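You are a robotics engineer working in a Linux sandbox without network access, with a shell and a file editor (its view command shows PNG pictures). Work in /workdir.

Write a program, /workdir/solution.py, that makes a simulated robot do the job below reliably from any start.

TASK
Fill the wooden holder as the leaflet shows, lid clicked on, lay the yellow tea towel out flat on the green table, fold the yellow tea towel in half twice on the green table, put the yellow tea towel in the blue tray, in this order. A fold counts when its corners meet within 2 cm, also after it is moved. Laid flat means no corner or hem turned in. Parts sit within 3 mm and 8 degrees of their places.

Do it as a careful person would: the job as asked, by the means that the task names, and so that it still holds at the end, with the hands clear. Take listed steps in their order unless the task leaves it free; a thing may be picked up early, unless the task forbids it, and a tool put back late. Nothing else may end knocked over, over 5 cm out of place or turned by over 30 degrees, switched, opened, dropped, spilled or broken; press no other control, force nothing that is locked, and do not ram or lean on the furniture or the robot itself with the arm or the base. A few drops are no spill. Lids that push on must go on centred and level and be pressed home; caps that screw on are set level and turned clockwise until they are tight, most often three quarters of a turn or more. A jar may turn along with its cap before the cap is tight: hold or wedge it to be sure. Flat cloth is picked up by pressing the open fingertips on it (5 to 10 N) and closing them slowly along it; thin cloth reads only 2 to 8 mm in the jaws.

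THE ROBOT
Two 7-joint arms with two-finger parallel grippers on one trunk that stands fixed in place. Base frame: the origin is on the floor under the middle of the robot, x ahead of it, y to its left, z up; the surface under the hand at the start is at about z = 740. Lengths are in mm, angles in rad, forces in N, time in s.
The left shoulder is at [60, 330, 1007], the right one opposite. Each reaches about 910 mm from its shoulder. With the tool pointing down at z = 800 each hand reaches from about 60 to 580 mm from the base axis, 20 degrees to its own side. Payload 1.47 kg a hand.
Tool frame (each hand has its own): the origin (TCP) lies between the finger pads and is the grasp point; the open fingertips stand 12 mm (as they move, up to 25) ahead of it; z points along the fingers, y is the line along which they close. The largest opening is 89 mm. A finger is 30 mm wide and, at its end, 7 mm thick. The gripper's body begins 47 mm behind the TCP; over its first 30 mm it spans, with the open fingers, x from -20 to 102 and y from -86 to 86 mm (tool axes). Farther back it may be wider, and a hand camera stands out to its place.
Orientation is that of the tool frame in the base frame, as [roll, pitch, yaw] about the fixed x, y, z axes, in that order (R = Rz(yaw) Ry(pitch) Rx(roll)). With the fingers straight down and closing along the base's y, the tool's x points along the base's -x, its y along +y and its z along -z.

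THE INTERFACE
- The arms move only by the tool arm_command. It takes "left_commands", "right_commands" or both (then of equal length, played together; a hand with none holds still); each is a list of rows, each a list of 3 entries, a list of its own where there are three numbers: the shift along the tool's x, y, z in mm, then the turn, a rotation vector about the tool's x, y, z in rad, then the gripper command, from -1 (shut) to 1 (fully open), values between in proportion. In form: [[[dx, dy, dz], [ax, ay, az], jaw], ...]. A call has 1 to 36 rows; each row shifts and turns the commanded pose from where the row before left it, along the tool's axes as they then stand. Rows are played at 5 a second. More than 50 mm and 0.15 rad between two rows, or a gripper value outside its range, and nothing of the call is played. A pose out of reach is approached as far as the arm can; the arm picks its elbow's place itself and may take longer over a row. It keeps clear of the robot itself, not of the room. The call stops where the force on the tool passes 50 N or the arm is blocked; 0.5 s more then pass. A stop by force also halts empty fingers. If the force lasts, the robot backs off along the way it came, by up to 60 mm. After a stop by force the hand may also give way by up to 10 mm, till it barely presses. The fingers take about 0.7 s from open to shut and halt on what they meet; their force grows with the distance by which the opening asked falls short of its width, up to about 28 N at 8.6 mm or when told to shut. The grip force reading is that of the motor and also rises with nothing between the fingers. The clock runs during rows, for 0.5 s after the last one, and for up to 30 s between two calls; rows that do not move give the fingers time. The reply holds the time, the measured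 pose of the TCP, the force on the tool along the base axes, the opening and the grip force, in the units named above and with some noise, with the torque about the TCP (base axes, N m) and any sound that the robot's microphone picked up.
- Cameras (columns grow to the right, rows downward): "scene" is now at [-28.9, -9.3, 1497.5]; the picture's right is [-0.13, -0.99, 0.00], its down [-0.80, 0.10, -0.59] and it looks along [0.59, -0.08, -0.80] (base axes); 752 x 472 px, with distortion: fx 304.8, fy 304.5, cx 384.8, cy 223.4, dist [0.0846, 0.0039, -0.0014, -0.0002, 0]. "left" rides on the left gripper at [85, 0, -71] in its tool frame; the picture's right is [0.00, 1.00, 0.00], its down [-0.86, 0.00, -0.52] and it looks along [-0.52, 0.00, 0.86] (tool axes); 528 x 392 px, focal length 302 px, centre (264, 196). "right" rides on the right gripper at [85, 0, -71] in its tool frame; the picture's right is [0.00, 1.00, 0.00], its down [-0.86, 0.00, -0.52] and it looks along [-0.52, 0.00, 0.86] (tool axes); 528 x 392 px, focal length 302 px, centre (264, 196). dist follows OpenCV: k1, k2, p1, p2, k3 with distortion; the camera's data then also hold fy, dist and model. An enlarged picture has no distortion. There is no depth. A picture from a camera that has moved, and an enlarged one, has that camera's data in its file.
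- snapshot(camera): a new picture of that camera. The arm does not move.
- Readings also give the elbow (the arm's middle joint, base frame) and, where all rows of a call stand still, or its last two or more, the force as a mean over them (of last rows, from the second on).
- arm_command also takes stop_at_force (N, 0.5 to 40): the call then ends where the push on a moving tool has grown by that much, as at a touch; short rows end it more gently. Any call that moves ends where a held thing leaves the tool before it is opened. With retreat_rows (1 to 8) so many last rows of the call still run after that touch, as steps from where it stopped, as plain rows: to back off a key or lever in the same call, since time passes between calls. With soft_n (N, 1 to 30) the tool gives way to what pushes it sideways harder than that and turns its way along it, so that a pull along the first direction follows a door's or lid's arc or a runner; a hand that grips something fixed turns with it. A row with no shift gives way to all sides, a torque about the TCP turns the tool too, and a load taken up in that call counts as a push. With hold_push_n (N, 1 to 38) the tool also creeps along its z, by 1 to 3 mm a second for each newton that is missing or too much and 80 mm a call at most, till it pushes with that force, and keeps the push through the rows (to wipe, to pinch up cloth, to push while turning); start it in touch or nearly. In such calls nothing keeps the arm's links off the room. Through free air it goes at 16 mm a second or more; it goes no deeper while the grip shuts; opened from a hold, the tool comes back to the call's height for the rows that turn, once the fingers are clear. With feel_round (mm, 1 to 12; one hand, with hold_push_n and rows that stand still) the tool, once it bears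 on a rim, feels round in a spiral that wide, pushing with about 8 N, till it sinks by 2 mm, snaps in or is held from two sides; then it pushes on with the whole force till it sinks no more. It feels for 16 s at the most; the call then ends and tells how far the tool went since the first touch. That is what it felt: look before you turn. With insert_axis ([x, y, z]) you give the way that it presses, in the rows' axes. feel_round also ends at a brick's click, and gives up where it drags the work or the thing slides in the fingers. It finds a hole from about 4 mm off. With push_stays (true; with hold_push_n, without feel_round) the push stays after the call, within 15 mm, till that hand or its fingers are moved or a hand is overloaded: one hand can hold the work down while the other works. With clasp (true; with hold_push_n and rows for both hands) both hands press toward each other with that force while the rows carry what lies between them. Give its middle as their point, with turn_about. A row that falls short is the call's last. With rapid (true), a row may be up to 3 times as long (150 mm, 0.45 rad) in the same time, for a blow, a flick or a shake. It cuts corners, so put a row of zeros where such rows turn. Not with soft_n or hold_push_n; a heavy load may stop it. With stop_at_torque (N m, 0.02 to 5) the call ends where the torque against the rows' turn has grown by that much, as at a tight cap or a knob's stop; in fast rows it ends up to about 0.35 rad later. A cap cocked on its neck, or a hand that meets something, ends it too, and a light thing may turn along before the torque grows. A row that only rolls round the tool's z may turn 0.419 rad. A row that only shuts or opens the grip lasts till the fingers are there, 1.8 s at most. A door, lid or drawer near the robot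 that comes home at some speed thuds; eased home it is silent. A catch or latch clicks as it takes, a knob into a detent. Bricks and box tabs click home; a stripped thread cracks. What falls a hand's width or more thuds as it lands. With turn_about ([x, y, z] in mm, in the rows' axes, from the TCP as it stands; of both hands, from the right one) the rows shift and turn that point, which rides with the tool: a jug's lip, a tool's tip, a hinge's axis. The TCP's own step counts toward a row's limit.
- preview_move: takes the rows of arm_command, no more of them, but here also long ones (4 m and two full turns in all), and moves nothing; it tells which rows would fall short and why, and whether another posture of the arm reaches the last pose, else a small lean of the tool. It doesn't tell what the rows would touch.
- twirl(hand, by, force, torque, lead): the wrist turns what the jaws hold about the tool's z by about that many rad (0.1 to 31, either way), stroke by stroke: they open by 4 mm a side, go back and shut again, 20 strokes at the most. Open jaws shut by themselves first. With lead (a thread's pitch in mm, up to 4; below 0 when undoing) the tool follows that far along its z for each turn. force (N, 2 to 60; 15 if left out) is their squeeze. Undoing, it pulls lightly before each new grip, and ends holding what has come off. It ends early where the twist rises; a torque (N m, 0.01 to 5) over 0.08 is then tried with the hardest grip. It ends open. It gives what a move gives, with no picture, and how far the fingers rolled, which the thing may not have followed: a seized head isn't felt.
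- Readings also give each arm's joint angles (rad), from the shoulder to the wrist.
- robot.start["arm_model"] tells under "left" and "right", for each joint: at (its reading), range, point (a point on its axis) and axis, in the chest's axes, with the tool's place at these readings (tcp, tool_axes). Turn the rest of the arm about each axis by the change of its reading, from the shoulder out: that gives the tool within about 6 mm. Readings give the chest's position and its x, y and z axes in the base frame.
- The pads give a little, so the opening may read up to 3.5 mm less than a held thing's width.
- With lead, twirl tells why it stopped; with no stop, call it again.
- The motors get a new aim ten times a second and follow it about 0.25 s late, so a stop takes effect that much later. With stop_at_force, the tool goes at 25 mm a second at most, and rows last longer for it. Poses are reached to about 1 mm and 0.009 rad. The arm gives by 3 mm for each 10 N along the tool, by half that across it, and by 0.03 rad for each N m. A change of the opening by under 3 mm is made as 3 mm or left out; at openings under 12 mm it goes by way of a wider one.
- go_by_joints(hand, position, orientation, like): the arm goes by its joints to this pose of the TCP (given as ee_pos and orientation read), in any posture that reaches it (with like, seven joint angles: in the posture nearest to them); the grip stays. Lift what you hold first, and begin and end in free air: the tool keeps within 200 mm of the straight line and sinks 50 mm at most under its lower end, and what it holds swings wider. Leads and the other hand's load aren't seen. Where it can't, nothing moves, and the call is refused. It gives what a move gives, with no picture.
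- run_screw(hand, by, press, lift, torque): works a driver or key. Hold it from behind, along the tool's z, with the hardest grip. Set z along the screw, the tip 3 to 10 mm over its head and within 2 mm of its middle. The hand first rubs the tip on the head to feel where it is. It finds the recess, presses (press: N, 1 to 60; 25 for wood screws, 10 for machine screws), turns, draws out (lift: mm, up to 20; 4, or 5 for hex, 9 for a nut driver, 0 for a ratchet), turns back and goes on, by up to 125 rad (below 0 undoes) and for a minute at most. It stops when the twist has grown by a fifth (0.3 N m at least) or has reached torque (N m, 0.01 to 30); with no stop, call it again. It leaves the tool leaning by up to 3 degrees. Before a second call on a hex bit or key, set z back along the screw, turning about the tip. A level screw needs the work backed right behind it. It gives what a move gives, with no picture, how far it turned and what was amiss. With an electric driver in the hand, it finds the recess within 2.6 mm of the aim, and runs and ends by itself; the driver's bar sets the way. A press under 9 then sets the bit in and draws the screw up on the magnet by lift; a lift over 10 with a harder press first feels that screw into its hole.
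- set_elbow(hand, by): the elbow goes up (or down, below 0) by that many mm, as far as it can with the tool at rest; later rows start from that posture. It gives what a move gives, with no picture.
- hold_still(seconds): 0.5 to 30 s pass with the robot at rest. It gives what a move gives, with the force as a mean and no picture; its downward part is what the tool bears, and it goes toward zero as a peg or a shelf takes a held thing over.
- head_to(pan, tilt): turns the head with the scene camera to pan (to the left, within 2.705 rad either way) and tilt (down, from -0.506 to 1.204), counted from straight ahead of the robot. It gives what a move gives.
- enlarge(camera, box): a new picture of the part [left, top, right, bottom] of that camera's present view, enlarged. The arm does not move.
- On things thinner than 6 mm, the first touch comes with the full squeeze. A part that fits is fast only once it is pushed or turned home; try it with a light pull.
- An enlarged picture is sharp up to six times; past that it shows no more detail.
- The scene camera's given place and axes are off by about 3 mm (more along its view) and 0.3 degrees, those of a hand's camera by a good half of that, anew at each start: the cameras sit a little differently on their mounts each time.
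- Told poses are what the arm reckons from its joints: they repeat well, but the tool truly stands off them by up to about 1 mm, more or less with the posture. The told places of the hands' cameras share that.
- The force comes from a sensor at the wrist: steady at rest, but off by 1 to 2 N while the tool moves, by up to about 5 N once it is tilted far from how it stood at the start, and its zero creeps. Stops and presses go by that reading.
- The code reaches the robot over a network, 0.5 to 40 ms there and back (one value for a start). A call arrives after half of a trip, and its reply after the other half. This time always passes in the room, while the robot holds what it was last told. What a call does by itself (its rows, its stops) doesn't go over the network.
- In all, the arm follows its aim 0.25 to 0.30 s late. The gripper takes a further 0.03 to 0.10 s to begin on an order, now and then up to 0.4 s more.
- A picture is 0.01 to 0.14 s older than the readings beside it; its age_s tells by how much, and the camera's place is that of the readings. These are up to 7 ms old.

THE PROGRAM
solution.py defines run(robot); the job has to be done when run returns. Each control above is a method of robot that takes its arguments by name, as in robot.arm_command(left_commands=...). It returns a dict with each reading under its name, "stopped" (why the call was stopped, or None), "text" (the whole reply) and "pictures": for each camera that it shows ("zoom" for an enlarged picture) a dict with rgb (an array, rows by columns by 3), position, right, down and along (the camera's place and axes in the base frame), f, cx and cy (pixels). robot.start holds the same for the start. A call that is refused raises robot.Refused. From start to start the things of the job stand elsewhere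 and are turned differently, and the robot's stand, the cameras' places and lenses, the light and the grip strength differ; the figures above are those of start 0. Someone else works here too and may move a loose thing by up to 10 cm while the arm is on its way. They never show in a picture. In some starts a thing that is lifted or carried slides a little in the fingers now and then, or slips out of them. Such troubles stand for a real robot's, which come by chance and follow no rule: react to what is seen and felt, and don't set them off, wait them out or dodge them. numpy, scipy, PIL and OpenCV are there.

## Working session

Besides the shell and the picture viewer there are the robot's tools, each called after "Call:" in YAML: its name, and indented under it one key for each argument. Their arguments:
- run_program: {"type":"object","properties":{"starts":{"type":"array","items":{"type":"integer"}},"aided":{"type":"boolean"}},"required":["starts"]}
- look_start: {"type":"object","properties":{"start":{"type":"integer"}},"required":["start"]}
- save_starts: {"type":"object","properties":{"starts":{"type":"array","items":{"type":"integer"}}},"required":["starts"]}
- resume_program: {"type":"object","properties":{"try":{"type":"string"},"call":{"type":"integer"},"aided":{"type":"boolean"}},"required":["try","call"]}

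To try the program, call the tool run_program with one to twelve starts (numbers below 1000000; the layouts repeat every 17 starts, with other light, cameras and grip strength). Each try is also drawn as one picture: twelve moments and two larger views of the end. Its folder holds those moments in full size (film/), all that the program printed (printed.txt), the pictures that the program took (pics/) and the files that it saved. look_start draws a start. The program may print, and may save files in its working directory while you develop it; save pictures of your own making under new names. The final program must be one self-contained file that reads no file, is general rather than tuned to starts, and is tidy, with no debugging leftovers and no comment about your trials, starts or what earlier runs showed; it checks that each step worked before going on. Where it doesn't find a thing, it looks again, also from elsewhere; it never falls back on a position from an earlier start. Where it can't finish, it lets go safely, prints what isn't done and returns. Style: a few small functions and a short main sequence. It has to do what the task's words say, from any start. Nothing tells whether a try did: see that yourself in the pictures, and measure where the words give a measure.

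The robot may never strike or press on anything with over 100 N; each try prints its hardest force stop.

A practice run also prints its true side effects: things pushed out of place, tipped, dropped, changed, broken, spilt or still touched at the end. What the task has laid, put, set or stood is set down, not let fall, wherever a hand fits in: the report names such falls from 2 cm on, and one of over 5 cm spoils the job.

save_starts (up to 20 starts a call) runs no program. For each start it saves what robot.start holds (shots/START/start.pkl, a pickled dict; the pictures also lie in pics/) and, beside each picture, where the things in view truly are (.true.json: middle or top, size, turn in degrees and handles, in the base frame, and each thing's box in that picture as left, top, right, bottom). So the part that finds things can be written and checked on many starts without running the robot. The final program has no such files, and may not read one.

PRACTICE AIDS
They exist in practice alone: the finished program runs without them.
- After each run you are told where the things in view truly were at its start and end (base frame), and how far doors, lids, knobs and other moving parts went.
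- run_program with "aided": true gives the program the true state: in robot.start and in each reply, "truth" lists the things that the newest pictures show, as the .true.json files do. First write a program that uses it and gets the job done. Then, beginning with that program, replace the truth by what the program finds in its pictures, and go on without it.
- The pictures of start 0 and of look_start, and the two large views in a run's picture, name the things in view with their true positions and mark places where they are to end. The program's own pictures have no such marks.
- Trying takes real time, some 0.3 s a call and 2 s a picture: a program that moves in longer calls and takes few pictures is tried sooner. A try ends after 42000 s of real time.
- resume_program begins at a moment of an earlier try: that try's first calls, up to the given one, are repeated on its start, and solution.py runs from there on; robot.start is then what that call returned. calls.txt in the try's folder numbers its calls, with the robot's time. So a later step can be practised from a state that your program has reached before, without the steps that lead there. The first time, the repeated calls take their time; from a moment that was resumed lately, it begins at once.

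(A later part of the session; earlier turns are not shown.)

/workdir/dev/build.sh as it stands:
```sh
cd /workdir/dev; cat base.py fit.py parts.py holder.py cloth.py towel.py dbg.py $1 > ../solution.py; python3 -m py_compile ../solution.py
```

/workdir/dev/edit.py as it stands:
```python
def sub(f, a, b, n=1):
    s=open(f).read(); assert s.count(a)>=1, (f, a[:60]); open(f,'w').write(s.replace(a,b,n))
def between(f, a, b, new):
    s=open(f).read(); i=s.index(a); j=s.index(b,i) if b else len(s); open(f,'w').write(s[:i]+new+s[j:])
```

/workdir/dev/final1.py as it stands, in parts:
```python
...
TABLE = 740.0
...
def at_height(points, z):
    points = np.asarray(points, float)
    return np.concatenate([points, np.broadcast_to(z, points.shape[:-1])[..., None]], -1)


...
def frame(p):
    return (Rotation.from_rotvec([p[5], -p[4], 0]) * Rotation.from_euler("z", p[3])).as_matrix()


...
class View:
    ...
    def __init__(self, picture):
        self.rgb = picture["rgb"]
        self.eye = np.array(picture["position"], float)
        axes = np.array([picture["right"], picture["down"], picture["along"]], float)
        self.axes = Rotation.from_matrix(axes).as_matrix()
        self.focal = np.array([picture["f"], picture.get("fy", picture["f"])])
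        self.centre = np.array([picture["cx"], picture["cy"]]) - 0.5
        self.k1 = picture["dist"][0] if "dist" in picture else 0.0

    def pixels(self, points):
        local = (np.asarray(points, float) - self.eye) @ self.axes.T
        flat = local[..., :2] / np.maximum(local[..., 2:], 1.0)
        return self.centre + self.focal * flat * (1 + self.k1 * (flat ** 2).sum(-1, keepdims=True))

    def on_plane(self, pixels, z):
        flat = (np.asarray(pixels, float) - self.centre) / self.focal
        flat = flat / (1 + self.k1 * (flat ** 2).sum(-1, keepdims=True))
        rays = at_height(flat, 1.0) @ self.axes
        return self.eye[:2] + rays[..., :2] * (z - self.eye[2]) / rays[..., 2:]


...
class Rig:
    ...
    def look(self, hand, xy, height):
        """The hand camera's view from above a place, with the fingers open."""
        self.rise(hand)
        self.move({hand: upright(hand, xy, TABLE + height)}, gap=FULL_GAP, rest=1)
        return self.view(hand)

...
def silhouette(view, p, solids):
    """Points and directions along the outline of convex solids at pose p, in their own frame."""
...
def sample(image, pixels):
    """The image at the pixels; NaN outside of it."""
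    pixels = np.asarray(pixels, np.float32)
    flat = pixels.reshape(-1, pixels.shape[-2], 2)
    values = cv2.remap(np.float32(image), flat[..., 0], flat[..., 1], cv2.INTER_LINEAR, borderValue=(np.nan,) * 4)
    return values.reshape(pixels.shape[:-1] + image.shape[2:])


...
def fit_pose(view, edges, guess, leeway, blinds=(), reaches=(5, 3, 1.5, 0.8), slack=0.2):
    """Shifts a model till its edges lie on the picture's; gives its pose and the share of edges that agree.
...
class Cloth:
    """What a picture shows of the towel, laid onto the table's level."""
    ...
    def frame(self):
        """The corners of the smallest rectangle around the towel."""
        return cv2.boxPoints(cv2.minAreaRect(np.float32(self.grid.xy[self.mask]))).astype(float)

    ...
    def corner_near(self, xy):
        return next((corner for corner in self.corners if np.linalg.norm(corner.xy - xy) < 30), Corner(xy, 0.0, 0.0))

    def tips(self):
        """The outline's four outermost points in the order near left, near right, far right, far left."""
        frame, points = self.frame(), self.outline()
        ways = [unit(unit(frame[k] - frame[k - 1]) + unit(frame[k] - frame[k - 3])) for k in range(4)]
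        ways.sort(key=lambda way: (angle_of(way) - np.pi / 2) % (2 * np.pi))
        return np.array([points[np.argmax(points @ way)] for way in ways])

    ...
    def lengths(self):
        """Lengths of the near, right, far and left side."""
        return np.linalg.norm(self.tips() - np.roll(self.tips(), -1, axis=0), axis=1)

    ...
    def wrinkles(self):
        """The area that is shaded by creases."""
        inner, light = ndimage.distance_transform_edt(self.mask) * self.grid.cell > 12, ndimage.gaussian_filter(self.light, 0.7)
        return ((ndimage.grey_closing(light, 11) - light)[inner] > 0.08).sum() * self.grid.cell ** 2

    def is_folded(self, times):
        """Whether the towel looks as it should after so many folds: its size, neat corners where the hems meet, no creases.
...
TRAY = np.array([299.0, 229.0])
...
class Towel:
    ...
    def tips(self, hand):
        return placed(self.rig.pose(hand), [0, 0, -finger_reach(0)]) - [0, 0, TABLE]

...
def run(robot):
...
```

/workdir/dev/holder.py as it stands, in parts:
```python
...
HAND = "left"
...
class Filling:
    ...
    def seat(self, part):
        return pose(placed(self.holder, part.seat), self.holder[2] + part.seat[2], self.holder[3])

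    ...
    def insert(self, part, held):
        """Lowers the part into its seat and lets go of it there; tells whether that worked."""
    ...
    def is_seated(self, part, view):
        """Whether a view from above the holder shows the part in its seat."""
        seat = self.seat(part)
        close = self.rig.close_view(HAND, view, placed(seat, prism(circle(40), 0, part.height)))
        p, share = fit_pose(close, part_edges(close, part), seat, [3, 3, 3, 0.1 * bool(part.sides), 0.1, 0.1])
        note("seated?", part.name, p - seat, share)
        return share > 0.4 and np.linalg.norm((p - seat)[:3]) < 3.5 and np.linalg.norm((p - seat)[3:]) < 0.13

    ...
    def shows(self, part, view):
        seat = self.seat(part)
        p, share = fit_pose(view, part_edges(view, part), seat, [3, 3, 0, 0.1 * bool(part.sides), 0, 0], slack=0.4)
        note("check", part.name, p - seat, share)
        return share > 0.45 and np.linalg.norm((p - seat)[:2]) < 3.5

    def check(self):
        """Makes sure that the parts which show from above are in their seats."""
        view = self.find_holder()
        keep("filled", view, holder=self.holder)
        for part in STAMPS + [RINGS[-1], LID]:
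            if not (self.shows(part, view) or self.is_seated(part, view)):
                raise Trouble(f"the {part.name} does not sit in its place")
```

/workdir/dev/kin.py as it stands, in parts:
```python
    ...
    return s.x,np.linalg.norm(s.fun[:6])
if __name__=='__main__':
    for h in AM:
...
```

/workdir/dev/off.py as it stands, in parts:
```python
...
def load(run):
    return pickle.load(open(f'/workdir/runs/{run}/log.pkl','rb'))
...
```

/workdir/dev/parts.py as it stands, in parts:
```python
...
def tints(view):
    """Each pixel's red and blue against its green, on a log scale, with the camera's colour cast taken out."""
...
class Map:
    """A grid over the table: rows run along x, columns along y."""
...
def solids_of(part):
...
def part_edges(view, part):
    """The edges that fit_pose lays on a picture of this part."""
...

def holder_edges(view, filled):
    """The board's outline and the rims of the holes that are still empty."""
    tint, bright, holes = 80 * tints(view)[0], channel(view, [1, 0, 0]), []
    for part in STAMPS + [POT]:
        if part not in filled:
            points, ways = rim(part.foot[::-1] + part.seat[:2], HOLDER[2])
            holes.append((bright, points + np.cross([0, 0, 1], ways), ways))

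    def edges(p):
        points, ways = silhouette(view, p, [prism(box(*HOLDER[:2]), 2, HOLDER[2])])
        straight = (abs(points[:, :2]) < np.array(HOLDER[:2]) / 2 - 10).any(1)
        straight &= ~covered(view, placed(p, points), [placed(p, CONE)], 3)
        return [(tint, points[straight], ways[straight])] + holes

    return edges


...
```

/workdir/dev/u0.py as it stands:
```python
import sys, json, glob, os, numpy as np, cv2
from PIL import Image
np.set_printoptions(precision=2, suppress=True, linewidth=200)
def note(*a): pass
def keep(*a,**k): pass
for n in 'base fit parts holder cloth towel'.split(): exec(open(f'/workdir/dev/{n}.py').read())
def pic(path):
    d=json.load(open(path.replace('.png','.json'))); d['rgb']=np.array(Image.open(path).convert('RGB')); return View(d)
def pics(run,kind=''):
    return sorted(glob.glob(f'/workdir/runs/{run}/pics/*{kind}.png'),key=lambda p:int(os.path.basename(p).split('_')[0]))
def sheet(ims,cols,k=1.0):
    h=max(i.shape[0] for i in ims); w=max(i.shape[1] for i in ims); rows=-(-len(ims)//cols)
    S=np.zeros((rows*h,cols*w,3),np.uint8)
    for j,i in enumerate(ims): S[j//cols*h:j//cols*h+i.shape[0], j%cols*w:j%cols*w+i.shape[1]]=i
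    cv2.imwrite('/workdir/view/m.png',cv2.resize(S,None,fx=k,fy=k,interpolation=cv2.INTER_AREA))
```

```bash
cd /workdir/dev && cat > /tmp/e.py <<'E'
import sys; sys.path.insert(0,'/workdir/dev')
from edit import *
sub('parts.py','''def holder_edges(view, filled):''','''def seated_edges(view, part):
    """The same for a part in the holder, where a stamp's foot is half hidden and lies in shade."""
    if part.kind != "stamp":
        return part_edges(view, part)
    tint, solids = 80 * tints(view)[0], [np.maximum(solid, [-np.inf, -np.inf, part.depth]) for solid in solids_of(part)]
    return lambda p: [(tint, *silhouette(view, p, solids))]


def holder_edges(view, filled):''')
sub('holder.py','fit_pose(view, part_edges(view, part), seat, [3, 3, 0, 0.1 * bool(part.sides), 0, 0], slack=0.4)','fit_pose(view, seated_edges(view, part), seat, [3, 3, 0, 0.1 * bool(part.sides), 0, 0], slack=0.8)')
sub('holder.py','return share > 0.45 and np.linalg.norm((p - seat)[:2]) < 3.5','return share > 0.42 and np.linalg.norm((p - seat)[:2]) < 3.5')
sub('holder.py','(self.shows(part, view) or self.is_seated(part, view))','(self.shows(part, view) or self.shows(part, self.rig.look(HAND, self.seat(part), 170)))')
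E
python3 /tmp/e.py
cat > u4.py <<'E'
from u0 import *
# observations of unaided runs, laid on the table: cols scale run[:lo:hi]
def obs(run,lo=0,hi=1e9):
    for p in pics(run,'zoom'):
        n=int(os.path.basename(p).split('_')[0])
        if not lo<=n<=hi or n<100: continue
        if json.load(open(p.replace('.png','.json')))['position'][2]<1400: continue
        yield n,pic(p)
if __name__=='__main__':
    ims=[]
    for a in sys.argv[3:]:
        run,*r=a.split(':')
        for n,v in obs(run,*map(int,r)):
            c=v.on_plane(np.array(v.rgb.shape[1::-1])/2,TABLE); g=Map(c-[270,240],c+[290,240],1.25)
            im=np.uint8(np.nan_to_num(sample(v.rgb,v.pixels(at_height(g.xy,741)))))[::-1,::-1,::-1].copy()
            cv2.putText(im,f"{run[9:]}:{n}",(3,35),0,1.2,(255,255,255),3); ims.append(im)
    print(len(ims)); sheet(ims,int(sys.argv[1]),float(sys.argv[2]))
E
ls ../runs/091_start197/pics | grep png | sort -n | tail -22 | tr '\n' ' '; python3 - <<'E'
import sys; sys.path.insert(0,'/workdir/dev')
from u4 import *
sheet([v.rgb[...,::-1] for n,v in list(obs('091_start197'))[-6:]],2,0.9)
E
```

```text
825_left.png 828_right.png 837_left.png 838_right.png 848_scene.png 849_zoom.png 862_scene.png 863_zoom.png 872_scene.png 873_zoom.png 879_left.png 880_right.png 889_scene.png 890_zoom.png 899_scene.png 900_zoom.png 909_scene.png 910_zoom.png 918_scene.png 927_scene.png 928_zoom.png 930_left.png 
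```

View /workdir/view/m.png

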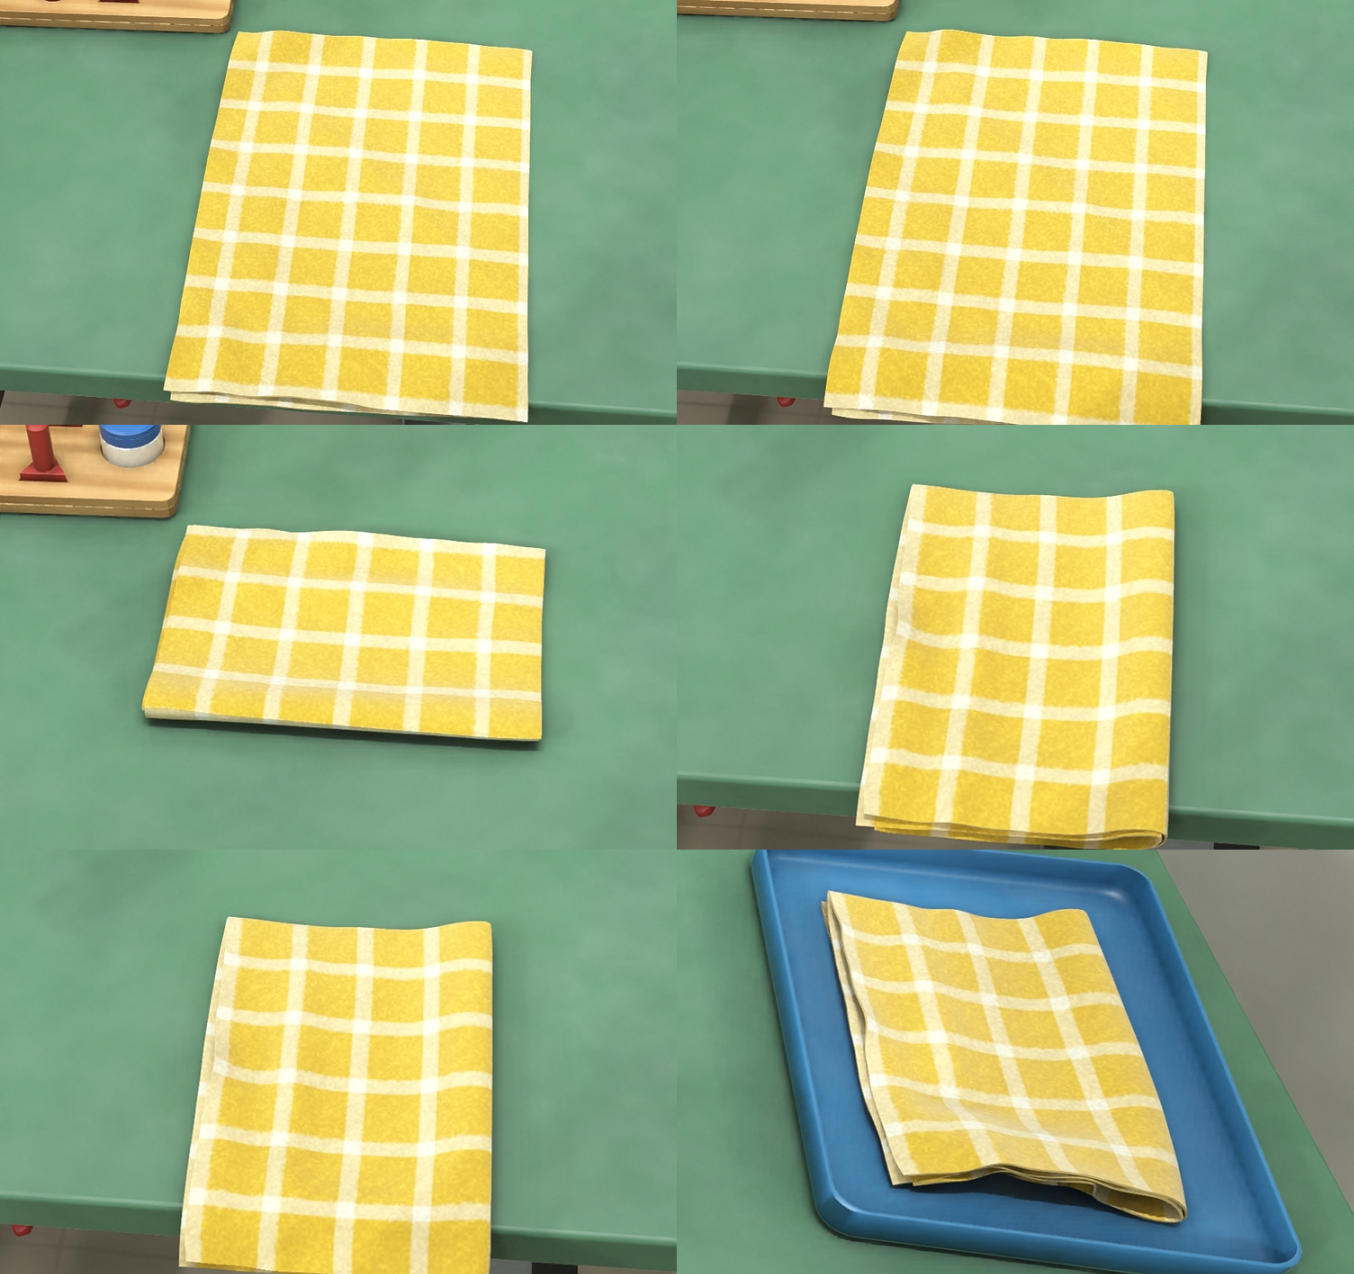

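```bash
cd /workdir/dev && python3 - <<'E'
import sys; sys.path.insert(0,'/workdir/dev')
from u4 import *
O=dict(obs('091_start197',840))
def crop(n,x,y,w=190,h=110): return cv2.resize(O[n].rgb[y:y+h,x:x+w,::-1],None,fx=3.4,fy=3.4,interpolation=cv2.INTER_CUBIC)
ims=[crop(900,180,362),crop(928,200,300),crop(873,220,10),O[849].rgb[40:414,50:696,::-1]]
sheet(ims,2,1)
E
ls ../runs/091_start197/film; tail -42 ../runs/091_start197/calls.txt | tr '\n' ';'
```

```text
00_0s.png
01_135s.png
02_397s.png
03_592s.png
04_915s.png
05_1095s.png
06_1208s.png
07_1394s.png
08_1552s.png
09_1679s.png
10_1752s.png
11_1807s.png
842 1714.5 s enlarge;843 1718.4 s arm_command;844 1720.2 s arm_command;845 1722.4 s arm_command;846 1723.6 s arm_command;847 1729.9 s arm_command;848 1731.1 s arm_command;849 1732.8 s arm_command;850 1735.8 s go_by_joints;851 1735.8 s snapshot;852 1736.0 s enlarge;853 1740.8 s arm_command;854 1743.1 s arm_command;855 1745.4 s arm_command;856 1746.5 s arm_command;857 1747.7 s arm_command;858 1748.8 s arm_command;859 1749.8 s arm_command;860 1751.8 s go_by_joints;861 1751.9 s snapshot;862 1752.0 s enlarge;863 1757.6 s arm_command;864 1761.7 s arm_command;865 1763.5 s arm_command;866 1766.0 s arm_command;867 1770.6 s arm_command;868 1778.4 s arm_command;869 1781.1 s arm_command;870 1781.1 s snapshot;871 1782.7 s arm_command;872 1787.1 s arm_command;873 1789.0 s arm_command;874 1790.8 s arm_command;875 1791.9 s arm_command;876 1792.9 s arm_command;877 1794.4 s arm_command;878 1798.1 s go_by_joints;879 1798.1 s snapshot;880 1798.2 s enlarge;881 1803.7 s arm_command;882 1803.7 s snapshot;883 1807.2 s go_by_joints;
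```

View /workdir/view/m.png

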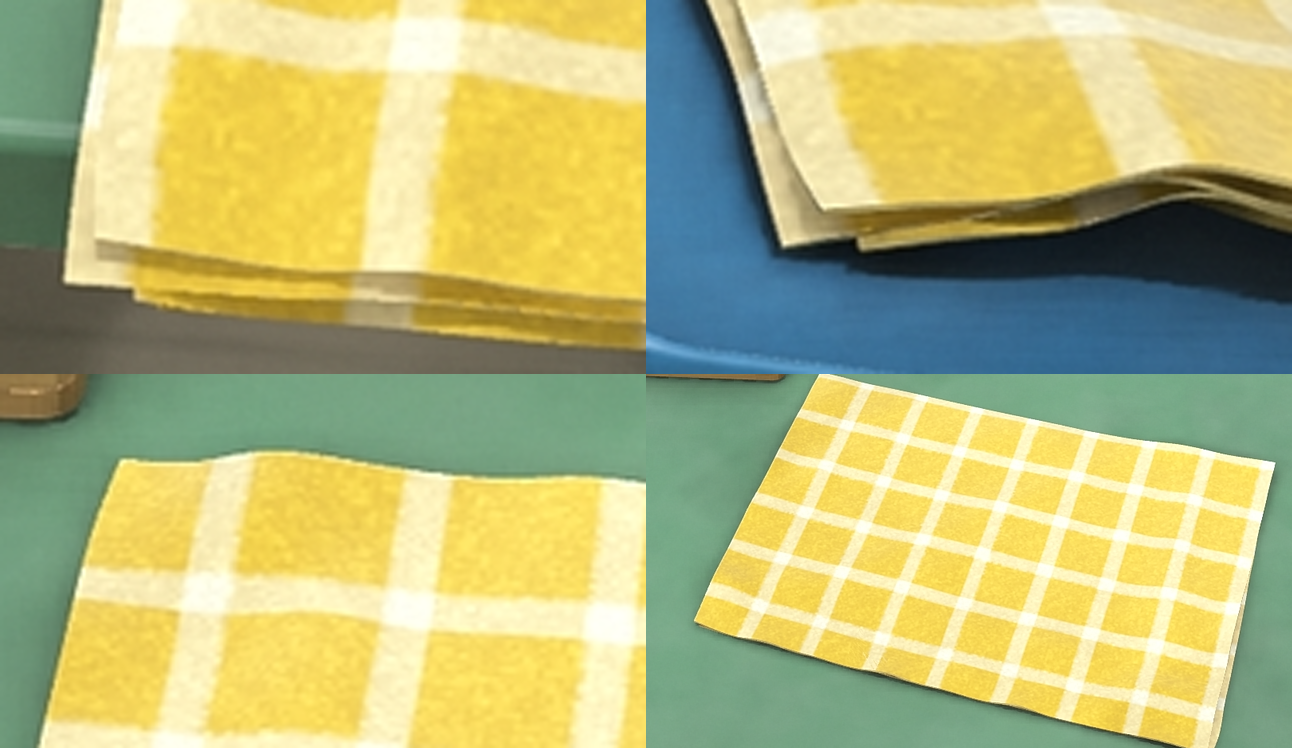

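```bash
cd /workdir/dev && cat > u5.py <<'E'
import glob,re,ast,numpy as np
np.set_printoptions(linewidth=220)
for p in sorted(glob.glob('/workdir/runs/0[789]*/notes.txt')):
    L=open(p).read().split('\n'); buf=[]
    for l in L:
        m=re.search(r'\[\[.*?\]\]',l)
        if ']   carried [[' in l: buf.append(np.array(ast.literal_eval(m.group(0))))
        if ']   shut' in l: w=l.split(' w ')[-1]
        if '] TRAY' in l and m and len(buf)>=3:
            C=np.array(ast.literal_eval(m.group(0))); g=np.linalg.norm(C[:,None]-C,axis=-1).max()
            o=np.median(C,0); o[2]=740
            f=lambda A:' '.join('%d,%d,%d'%tuple(a) for a in (A-o))
            print(p.split('/')[-2][1:3],p.split('/')[-2][9:],'gap %2d'%g,'w',w.split()[-1],'| hang z',buf[-3][:,2]-955,'| 70:',f(buf[-2]),'| 14:',f(buf[-1]))
            buf=[]
E
python3 u5.py
```

```text
71 139 gap 260 w 4.5 | hang z [  -9 -195 -211  -37] | 70: -70,-41,60 88,38,5 127,43,29 -59,-39,30 | 14: -113,-54,12 81,44,5 104,55,18 -81,-44,5
71 142 gap 114 w 6.0 | hang z [ 15 -66   4  -4] | 70: 71,-27,83 109,-1,5 73,-49,72 81,-18,64 | 14: 20,-10,29 108,-1,6 14,-25,13 30,0,10
71 143 gap 16 w 13.2 | hang z [30  0  9  9] | 70: 67,-7,100 66,12,71 61,-3,78 62,-7,76 | 14: 18,1,48 12,17,20 9,4,26 9,-1,25
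71 147 gap 19 w 4.3 | hang z [ 9 17 29 14] | 70: 60,20,81 61,11,87 65,19,100 52,29,85 | 14: 10,2,27 8,-5,31 12,1,43 2,11,30
80 139 gap  7 w 4.5 | hang z [ 9 24 25 -8] | 70: 55,6,79 68,9,92 73,7,94 49,3,68 | 14: 3,-1,26 24,1,41 29,-1,43 5,1,22
84 139 gap 13 w 4.5 | hang z [18 19 22 12] | 70: 60,1,87 63,16,88 70,10,92 59,2,81 | 14: 12,-1,38 14,11,37 18,5,38 14,0,33
85 149 gap  6 w 4.4 | hang z [-6  6 22 -6] | 70: 50,-2,73 52,-6,78 65,-2,89 49,-3,72 | 14: 5,2,26 5,-2,30 17,-1,39 3,0,24
85 155 gap  8 w 4.0 | hang z [-12  10   5   3] | 70: 40,-26,67 45,-28,83 45,-20,78 38,-26,70 | 14: 4,-2,19 1,-5,30 4,2,27 2,-1,24
85 162 gap  8 w 4.3 | hang z [14 21 24  6] | 70: 55,3,82 64,0,91 66,0,92 51,-5,74 | 14: 6,4,29 12,0,35 15,0,37 1,-3,18
85 163 gap  9 w 4.3 | hang z [-9 19 10 -3] | 70: 49,-11,62 71,-7,91 63,-3,84 50,-5,69 | 14: 2,-1,15 12,-4,34 7,0,28 1,1,19
88 165 gap 11 w 5.3 | hang z [12  0 -8 20] | 70: 56,15,75 55,14,69 52,10,62 62,10,87 | 14: 4,1,25 6,3,23 4,1,15 9,-6,35
88 167 gap  6 w 5.6 | hang z [ -4   8  19 -12] | 70: 55,0,67 59,-2,77 68,-1,87 53,-8,56 | 14: 7,3,22 9,0,30 16,-3,40 6,0,13
88 169 gap 51 w 3.3 | hang z [-14   4  18 -37] | 70: 56,-2,57 49,11,72 63,13,92 72,-2,32 | 14: 6,-12,5 -3,4,27 0,0,33 45,0,5
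88 175 gap 15 w 4.3 | hang z [25 -6  8 17] | 70: 77,-3,98 55,0,69 59,6,82 69,0,91 | 14: 21,-7,44 3,1,18 7,5,31 13,-3,36
90 153 gap  7 w 5.2 | hang z [ 2 16 21  1] | 70: 54,2,72 59,8,78 71,9,89 57,-2,71 | 14: 1,-2,21 3,1,25 15,2,37 4,-6,19
90 176 gap 13 w 5.6 | hang z [11  3 -9 18] | 70: 56,-17,77 46,-23,71 45,-22,63 64,-24,88 | 14: 12,1,29 0,-2,18 3,0,13 12,-6,36
90 178 gap 12 w 4.8 | hang z [ 0 17 12  9] | 70: 62,10,68 67,3,87 61,13,80 63,9,78 | 14: 9,2,17 16,-6,37 9,4,31 8,-1,26
90 179 gap 11 w 5.6 | hang z [10 19 23 -5] | 70: 71,-3,83 71,3,81 84,3,91 65,-10,68 | 14: 16,-2,31 18,4,32 31,1,42 11,-8,15
90 180 gap 14 w 5.3 | hang z [-4 19  9  4] | 70: 56,-9,68 72,-4,90 61,1,78 56,-6,74 | 14: 6,-2,16 13,0,35 6,6,25 4,0,22
90 187 gap  8 w 4.6 | hang z [22  4  8 20] | 70: 68,11,94 59,1,79 58,4,82 63,13,89 | 14: 14,4,39 7,-4,25 6,-1,28 10,7,35
90 188 gap 11 w 5.2 | hang z [11 20 10 16] | 70: 77,2,79 86,3,89 81,11,81 82,2,86 | 14: 27,2,31 43,-2,44 25,7,30 27,-1,36
90 189 gap 10 w 4.6 | hang z [ 5 23 19 13] | 70: 50,-29,71 64,-24,91 62,-18,88 57,-28,83 | 14: 4,-5,20 10,-2,35 8,4,31 3,-6,26
90 190 gap 13 w 5.6 | hang z [-13   5  21 -17] | 70: 51,2,65 61,5,78 70,5,91 55,1,60 | 14: 3,1,22 6,-2,29 36,-10,45 7,-2,12
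90 191 gap 10 w 4.4 | hang z [ 7 27 21 15] | 70: 61,-14,77 69,-11,96 65,-3,89 62,-13,84 | 14: 6,-3,20 12,-1,40 9,7,33 6,-3,27
```

```bash
cd /workdir/dev && for r in ../runs/08[58]*/ ../runs/090*/; do echo -n "${r:8:12} "; grep -E "\]   shut|release at" $r/notes.txt | grep shut | sed 's/.* w //' | tr '\n' '|'; grep PINCHED $r/notes.txt | grep EMPTY | sed 's/.*EMPTY \(\[[^]]*\]\).*/\1/' | tr '\n' ' '; echo; done; python3 - <<'E'
import sys; sys.path.insert(0,'/workdir/dev')
from u4 import *
ims=[]
for run,xy in [('091_start197',(870,-534)),('091_start202',(830,-548)),('091_start196',(810,-466)),('091_start201',(760,-425))]:
    v=pic(pics(run,'scene')[-2]); u=v.pixels(np.array([*xy,900.])).astype(int)
    ims.append(cv2.resize(v.rgb[max(u[1]-70,0):u[1]+70,u[0]-80:u[0]+80,::-1],None,fx=4,fy=4,interpolation=cv2.INTER_CUBIC))
sheet(ims,2,0.9)
E
```

```text
085_start148 [0.0] [0.0] 
085_start149 2.8 2.8|39.6 4.4|
085_start151 3.6 4.1|[2.8, 0.0] [2.0, 0.0] [0.0] 
085_start153 [2.4, 0.0] 
085_start154 
085_start155 2.9 2.9|39.7 4.0|
085_start157 
085_start159 2.7 2.4|
085_start160 2.5 2.8|2.8 2.8|[0.0] 
085_start161 11.5 2.5|4.7 4.0|[0.0] 
085_start162 3.6 2.9|40.3 4.3|
085_start163 2.8 2.4|40.0 4.3|
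088_start164 [2.5, 0.0] 
088_start165 2.5 2.5|40.0 5.3|
088_start166 [0.0] [2.4, 0.0] 
088_start167 2.8 2.8|40.2 5.6|
088_start168 3.2 12.7|[0.0] [0.0] [0.0] 
088_start169 4.4 10.7|40.0 3.3|
088_start170 [2.4, 0.0] 
088_start171 [0.0] [2.0, 0.0] 
088_start172 [0.0, 2.9] [0.0, 3.5] 
088_start173 [2.9, 0.0] 
088_start174 [2.9, 0.0] 
088_start175 2.9 2.4|40.0 4.3|
090_start153 3.6 2.8|40.0 5.2|
090_start176 2.9 3.2|39.6 5.6|
090_start177 2.7 3.7|
090_start178 2.9 2.9|39.6 4.8|
090_start179 2.9 2.9|40.3 5.6|[0.0] [0.0] 
090_start180 2.7 2.7|40.3 5.3|
090_start183 2.8 3.1|[0.0] [2.8, 0.0] 
090_start187 3.0 2.7|39.9 4.6|
090_start188 2.8 3.1|39.5 5.2|
090_start189 2.7 3.0|39.5 4.6|
090_start190 2.8 2.8|40.0 5.6|[0.0] 
090_start191 3.7 3.3|39.6 4.4|
```

View /workdir/view/m.png

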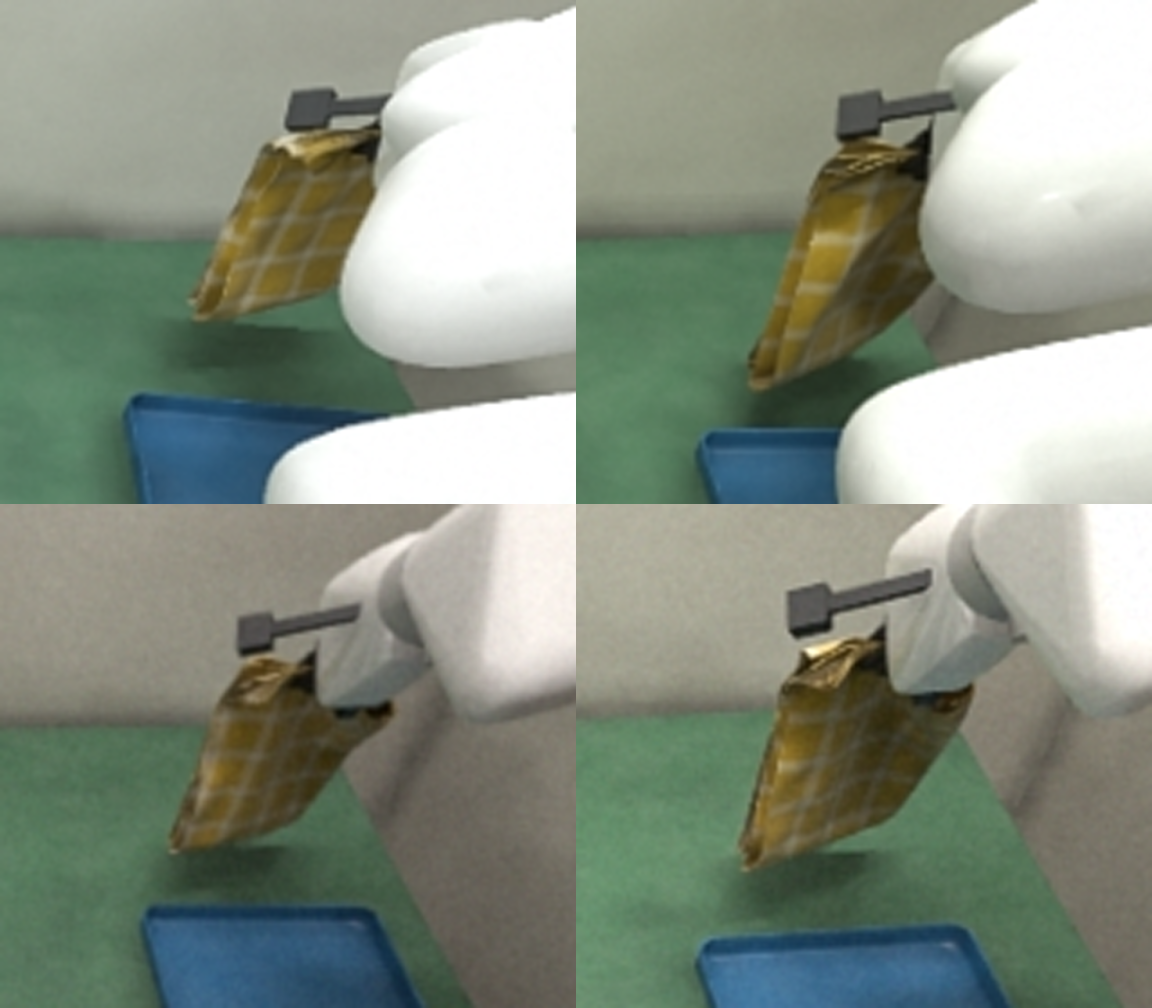

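```bash
cd /workdir/dev && python3 u4.py 12 0.36 091_start194
```

```text
74
```

View /workdir/view/m.png

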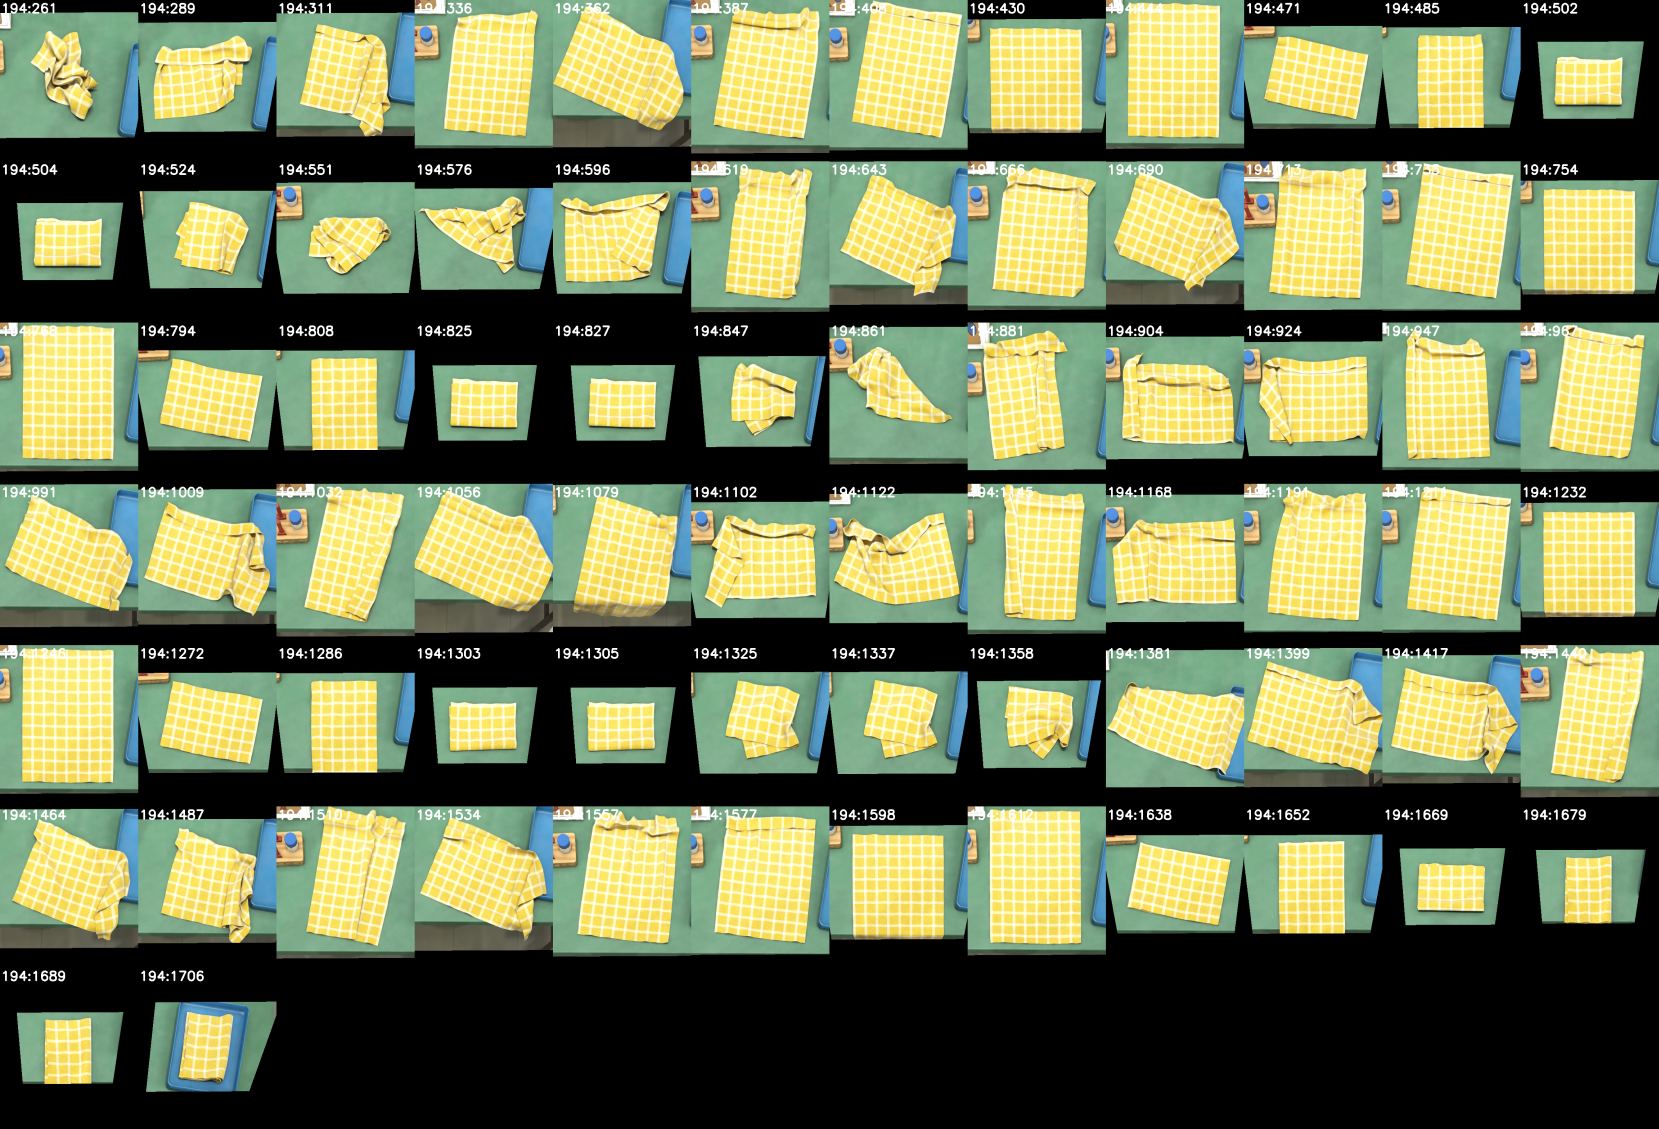

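```bash
cd /workdir/dev && cat > u6.py <<'E'
from u4 import *
ims=[]
for run in sorted(glob.glob(f'/workdir/runs/{sys.argv[1]}_*')):
    run=os.path.basename(run); prev=None; seq=[]
    for n,v in obs(run):
        c=v.on_plane(np.array(v.rgb.shape[1::-1])/2,TABLE)
        C=Cloth(v,c-[270,300],c+[330,300],2.5); a=C.area
        if a>5000:
            fr=C.frame(); rect=a/(np.linalg.norm(fr[0]-fr[1])*np.linalg.norm(fr[1]-fr[2]))
        else: rect=0
        tag='.'
        if rect>0.92:
            C=Cloth(v,fr.min(0)-30,fr.max(0)+30)
            if a>135000: tag='F' if C.is_folded(0) else 'f'
            elif 66000<a<80000: tag='H' if C.is_folded(1) else 't' if C.lengths()[1]>270 else 'h'
            elif 32000<a<42000: tag='Q' if C.is_folded(2) else 'j' if C.lengths()[1]>190 else 'q'
            if (tag in 'Qq' and prev=='t') or tag=='h' and prev=='F':
                cs=[C.corner_near(t) for t in C.tips()]; k=min(cs,key=lambda c:c.quality)
                print('   ',run,n,tag,C.lengths().round(),[round(float(c.quality),2) for c in cs],round(C.wrinkles()),getattr(k,'faults',0))
                g=Map(fr.mean(0)-[105,135],fr.mean(0)+[105,135],0.7)
                im=np.uint8(np.nan_to_num(sample(v.rgb,v.pixels(at_height(g.xy,741)))))[::-1,::-1,::-1].copy()
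                cv2.putText(im,f"{run[9:]}:{n} {tag}",(3,20),0,.7,(255,255,255),2)
                if tag in sys.argv[2]: ims.append(im)
        prev=tag; seq.append(tag)
    print(run,''.join(seq))
sheet(ims,4,1)
E
python3 u6.py 091 q
```

```text
    091_start192 730 Q [227. 154. 219. 157.] [0.37, 0.63, 0.71, 0.28] 0 [1.35 0.45 0.74 0.09 0.  ]
091_start192 .................FFHtQjj
    091_start193 497 Q [227. 152. 224. 158.] [0.54, 0.63, 0.73, 0.69] 0 [0.27 0.23 0.74 0.44 0.  ]
091_start193 ..........FHtQjj
    091_start194 502 q [227. 158. 216. 152.] [0.57, 0.48, 0.24, 0.3] 0 [1.57 0.15 0.86 0.03 0.  ]
    091_start194 825 q [226. 154. 223. 158.] [0.7, 0.59, 0.73, 0.04] 0 [2.58 2.3  2.42 0.04 2.  ]
    091_start194 1303 q [225. 156. 216. 164.] [0.7, 0.59, 0.24, 0.05] 0 [2.28 2.13 2.23 0.04 2.5 ]
    091_start194 1669 Q [227. 153. 222. 157.] [0.71, 0.58, 0.8, 0.72] 0 [0.34 0.28 0.73 0.11 0.  ]
091_start194 ......f.FHtqq........f..FHtqq...................FHtqq..............FHtQjjj
    091_start195 512 Q [224. 155. 220. 153.] [0.45, 0.65, 0.61, 0.55] 0 [0.74 0.21 0.71 0.34 0.  ]
091_start195 ..........FHtQjjj
    091_start196 632 q [226. 150. 221. 152.] [0.54, 0.5, 0.59, 0.22] 0 [1.4  0.35 0.95 0.14 0.79]
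    091_start196 1057 h [312. 229. 313. 227.] [0.68, 0.37, 0.72, 0.78] 0 [ 0.19 -0.08  0.62  1.12  0.  ]
    091_start196 1395 q [226. 153. 222. 152.] [0.57, 0.54, 0.81, 0.22] 0 [1.19 0.1  0.58 0.15 1.33]
091_start196 .............FHtqq..................Fhh............FHtqjjj
    091_start197 463 q [227. 166. 217. 152.] [0.46, 0.55, 0.11, 0.54] 0 [ 2.23 -0.72  1.66  0.15  0.  ]
    091_start197 890 Q [227. 150. 224. 153.] [0.53, 0.72, 0.7, 0.68] 0 [0.31 0.41 0.71 0.36 0.  ]
091_start197 ......FFHttqqq...............FFHttQjj.
    091_start198 517 q [225. 151. 220. 151.] [0.6, 0.58, 0.21, 0.33] 0 [ 1.79 -0.02  0.69  0.07  0.  ]
    091_start198 1430 Q [226. 155. 222. 156.] [0.61, 0.58, 0.78, 0.32] 0 [1.17 0.19 0.83 0.12 0.  ]
091_start198 .........FHtqqq..........................f...ff....ff....FHtQjj
091_start199 
    091_start200 983 Q [223. 151. 226. 149.] [0.46, 0.67, 0.58, 0.49] 0 [ 0.32 -0.23  0.79  0.62  0.  ]
091_start200 ......FH.qq..............FH.t.ttQjj
    091_start201 508 Q [227. 152. 221. 152.] [0.53, 0.44, 0.72, 0.62] 0 [0.96 0.13 0.56 0.04 0.  ]
091_start201 ..........FHtQjjj
    091_start202 592 Q [228. 151. 221. 154.] [0.69, 0.69, 0.66, 0.51] 0 [0.82 0.04 0.51 0.16 0.  ]
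091_start202 ............fFHtQjj
    091_start203 549 Q [229. 152. 225. 156.] [0.69, 0.74, 0.68, 0.65] 0 [0.43 0.31 0.45 0.2  0.  ]
091_start203 .........ff.FHtQjj
```

View /workdir/view/m.png

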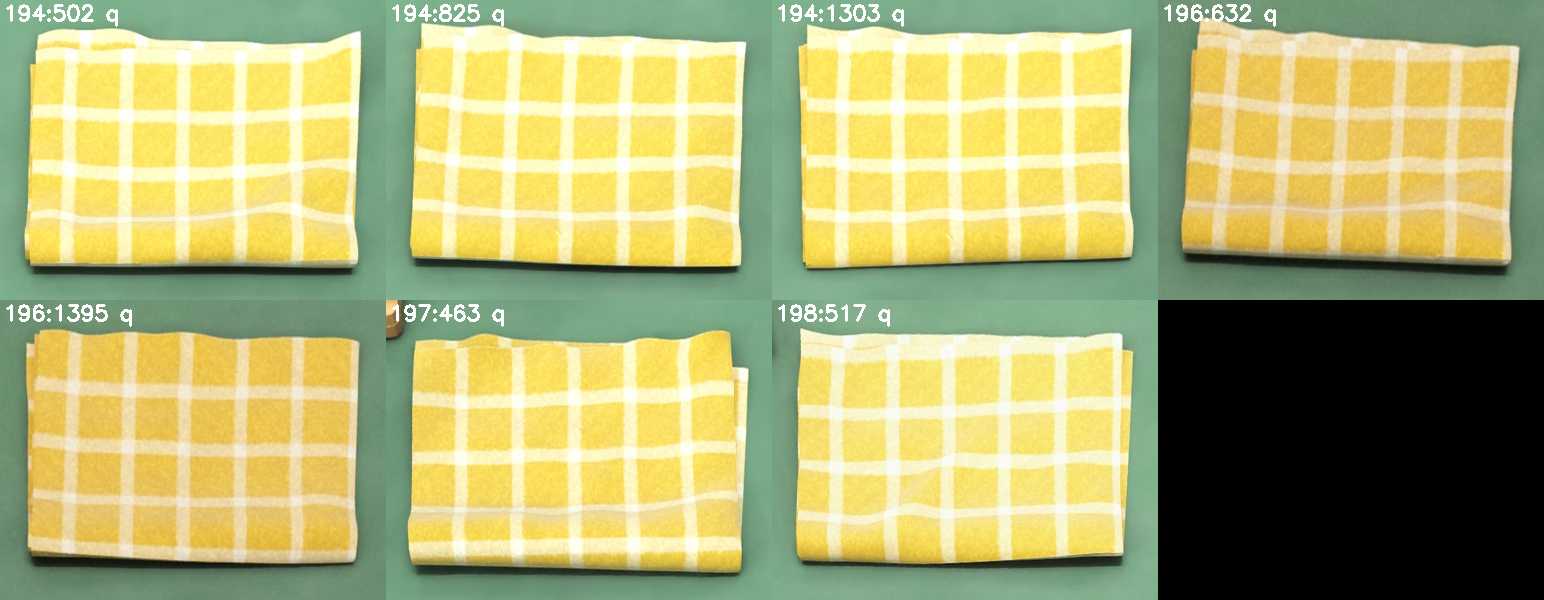

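```bash
cd /workdir/dev && cat > u7.py <<'E'
import glob,re,ast,numpy as np
np.set_printoptions(linewidth=220)
A=[]
for p in sorted(glob.glob('/workdir/runs/08[58]*/notes.txt')+glob.glob('/workdir/runs/09*/notes.txt')):
    L=open(p).read().split('\n'); E=None; F=None
    for l in L:
        m=re.search(r'\[\[.*?\]\]',l)
        if not m: continue
        C=np.array(ast.literal_eval(m.group(0))) if '.' not in m.group(0) else None
        if '] ends' in l: E=C; held=re.findall(r'float64\(([-\d.]+)\)',l)
        if '] laid' in l: Ld=C
        if '] FOLD2' in l and E is not None:
            o=np.argsort(E[:,2]); bot=o[:2]; top=o[2:]; top=top[np.argsort(C[top,2])]
            b=C[bot].mean(0); F=C
            print(p.split('/')[-2],'held',[round(float(h)) for h in held],'bottom diff',C[bot[0]]-C[bot[1]],'top-bottom',(C[top]-b).round().astype(int).tolist(),'gap %d'%np.linalg.norm(C[:,None]-C,axis=-1).max(), 'top z',re.search(r'top ([\d.]+)',l).group(1))
            A.append((C[top]-b).mean(0)); E=None
        if '] TRAY' in l and F is not None:
            print('      tray',(C[top]-C[bot].mean(0)).round().astype(int).tolist(),'gap %d'%np.linalg.norm(C[:,None]-C,axis=-1).max())
print(np.mean(A,0),np.median(A,0),np.std(A,0))
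E
python3 u7.py
```

```text
085_start149 held [34, 33] bottom diff [ 0  1 -2] top-bottom [[-4, -2, 3], [-4, -4, 4]] gap 7 top z 762.0
      tray [[0, -2, 2], [3, -3, 4]] gap 6
085_start151 held [38, 36] bottom diff [ 4 -2 -1] top-bottom [[-14, -3, 2], [-23, -4, 12]] gap 27 top z 760.0
085_start155 held [29, 29] bottom diff [-1 -2 -2] top-bottom [[4, 1, 2], [-2, 0, 4]] gap 7 top z 756.0
      tray [[1, 4, 2], [-3, -3, 4]] gap 8
085_start159 held [36, 34] bottom diff [ 7 -2 -2] top-bottom [[10, -8, 6], [-2, -9, 10]] gap 17 top z 764.0
085_start161 held [39, 37] bottom diff [ 7 -4 -3] top-bottom [[-8, -12, 10], [6, -10, 12]] gap 19 top z 763.0
085_start161 held [39, 38] bottom diff [10 -4 -3] top-bottom [[10, -14, 2], [-8, -12, 4]] gap 21 top z 765.0
085_start162 held [36, 34] bottom diff [-5  1 -2] top-bottom [[-4, -2, 4], [-4, -4, 8]] gap 10 top z 762.0
      tray [[2, -4, 3], [2, -4, 7]] gap 8
085_start163 held [32, 31] bottom diff [-2 -1 -2] top-bottom [[-1, -2, 2], [-4, -4, 6]] gap 8 top z 756.0
      tray [[0, -2, 2], [2, -4, 7]] gap 9
088_start165 held [29, 29] bottom diff [ 0  0 -2] top-bottom [[0, 1, 2], [-8, 4, 7]] gap 12 top z 757.0
      tray [[-1, 0, 2], [-1, -10, 5]] gap 11
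088_start167 held [31, 28] bottom diff [-2  2 -4] top-bottom [[-3, 2, 2], [-4, 1, 4]] gap 6 top z 755.0
      tray [[-2, -2, 2], [-2, -4, 4]] gap 6
088_start168 held [30, 28] bottom diff [-8 -4 -3] top-bottom [[20, -11, -2], [12, -12, 16]] gap 26 top z 763.0
088_start169 held [33, 34] bottom diff [-10   0  -2] top-bottom [[9, -3, 4], [-1, -9, 18]] gap 21 top z 762.0
      tray [[-31, 10, 0], [-31, 6, 5]] gap 51
088_start175 held [35, 35] bottom diff [-1 -2 -1] top-bottom [[-8, -1, 2], [-10, -1, 8]] gap 13 top z 759.0
      tray [[0, -8, 4], [1, -12, 10]] gap 15
090_start153 held [13, 12] bottom diff [-5  0 -1] top-bottom [[2, 0, 2], [2, -3, 4]] gap 7 top z 762.0
      tray [[0, 4, 2], [2, 3, 4]] gap 7
090_start176 held [22, 19] bottom diff [ 1 -1 -2] top-bottom [[4, -6, 6], [-2, -6, 15]] gap 17 top z 757.0
      tray [[3, 4, 5], [0, -4, 12]] gap 13
090_start177 held [23, 22] bottom diff [ 5 -4 -4] top-bottom [[8, -7, 2], [-6, -9, 4]] gap 13 top z 763.0
090_start178 held [23, 21] bottom diff [ 2 -2 -1] top-bottom [[3, 0, 2], [-7, 0, 6]] gap 10 top z 755.0
      tray [[-2, 4, 2], [-2, -8, 4]] gap 12
090_start179 held [15, 16] bottom diff [-3 -1 -5] top-bottom [[8, -2, 2], [8, -4, 4]] gap 11 top z 761.0
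      tray [[2, 8, 4], [2, 6, 6]] gap 11
090_start180 held [18, 17] bottom diff [-3 -3 -2] top-bottom [[8, 0, 2], [2, -4, 13]] gap 14 top z 756.0
      tray [[0, 8, 2], [2, 0, 13]] gap 14
090_start183 held [23, 22] bottom diff [-1  0 -2] top-bottom [[2, -5, 3], [2, -8, 5]] gap 10 top z 762.0
090_start187 held [14, 14] bottom diff [-3  0 -2] top-bottom [[6, 1, 2], [4, -1, 4]] gap 8 top z 756.0
      tray [[-1, 6, 2], [0, 4, 4]] gap 8
090_start188 held [20, 19] bottom diff [ 1 -2 -1] top-bottom [[10, -5, 0], [0, -5, 6]] gap 11 top z 763.0
      tray [[3, 10, 0], [3, 0, 4]] gap 11
090_start189 held [19, 19] bottom diff [ 1 -1 -1] top-bottom [[10, 2, 2], [4, 0, 4]] gap 10 top z 762.0
      tray [[2, 9, 2], [2, 4, 4]] gap 10
090_start190 held [21, 20] bottom diff [-1 -2 -2] top-bottom [[-2, 0, 3], [-4, 2, 7]] gap 9 top z 755.0
      tray [[-2, -1, 3], [-4, -5, 10]] gap 13
090_start191 held [17, 15] bottom diff [ 0 -2 -3] top-bottom [[10, 2, 4], [4, 3, 8]] gap 12 top z 762.0
      tray [[2, 10, 3], [-2, 2, 8]] gap 10
[ 0.68 -3.42  5.32] [ 1.  -2.5  4. ] [6.39824976 4.36733328 2.64151472]
```

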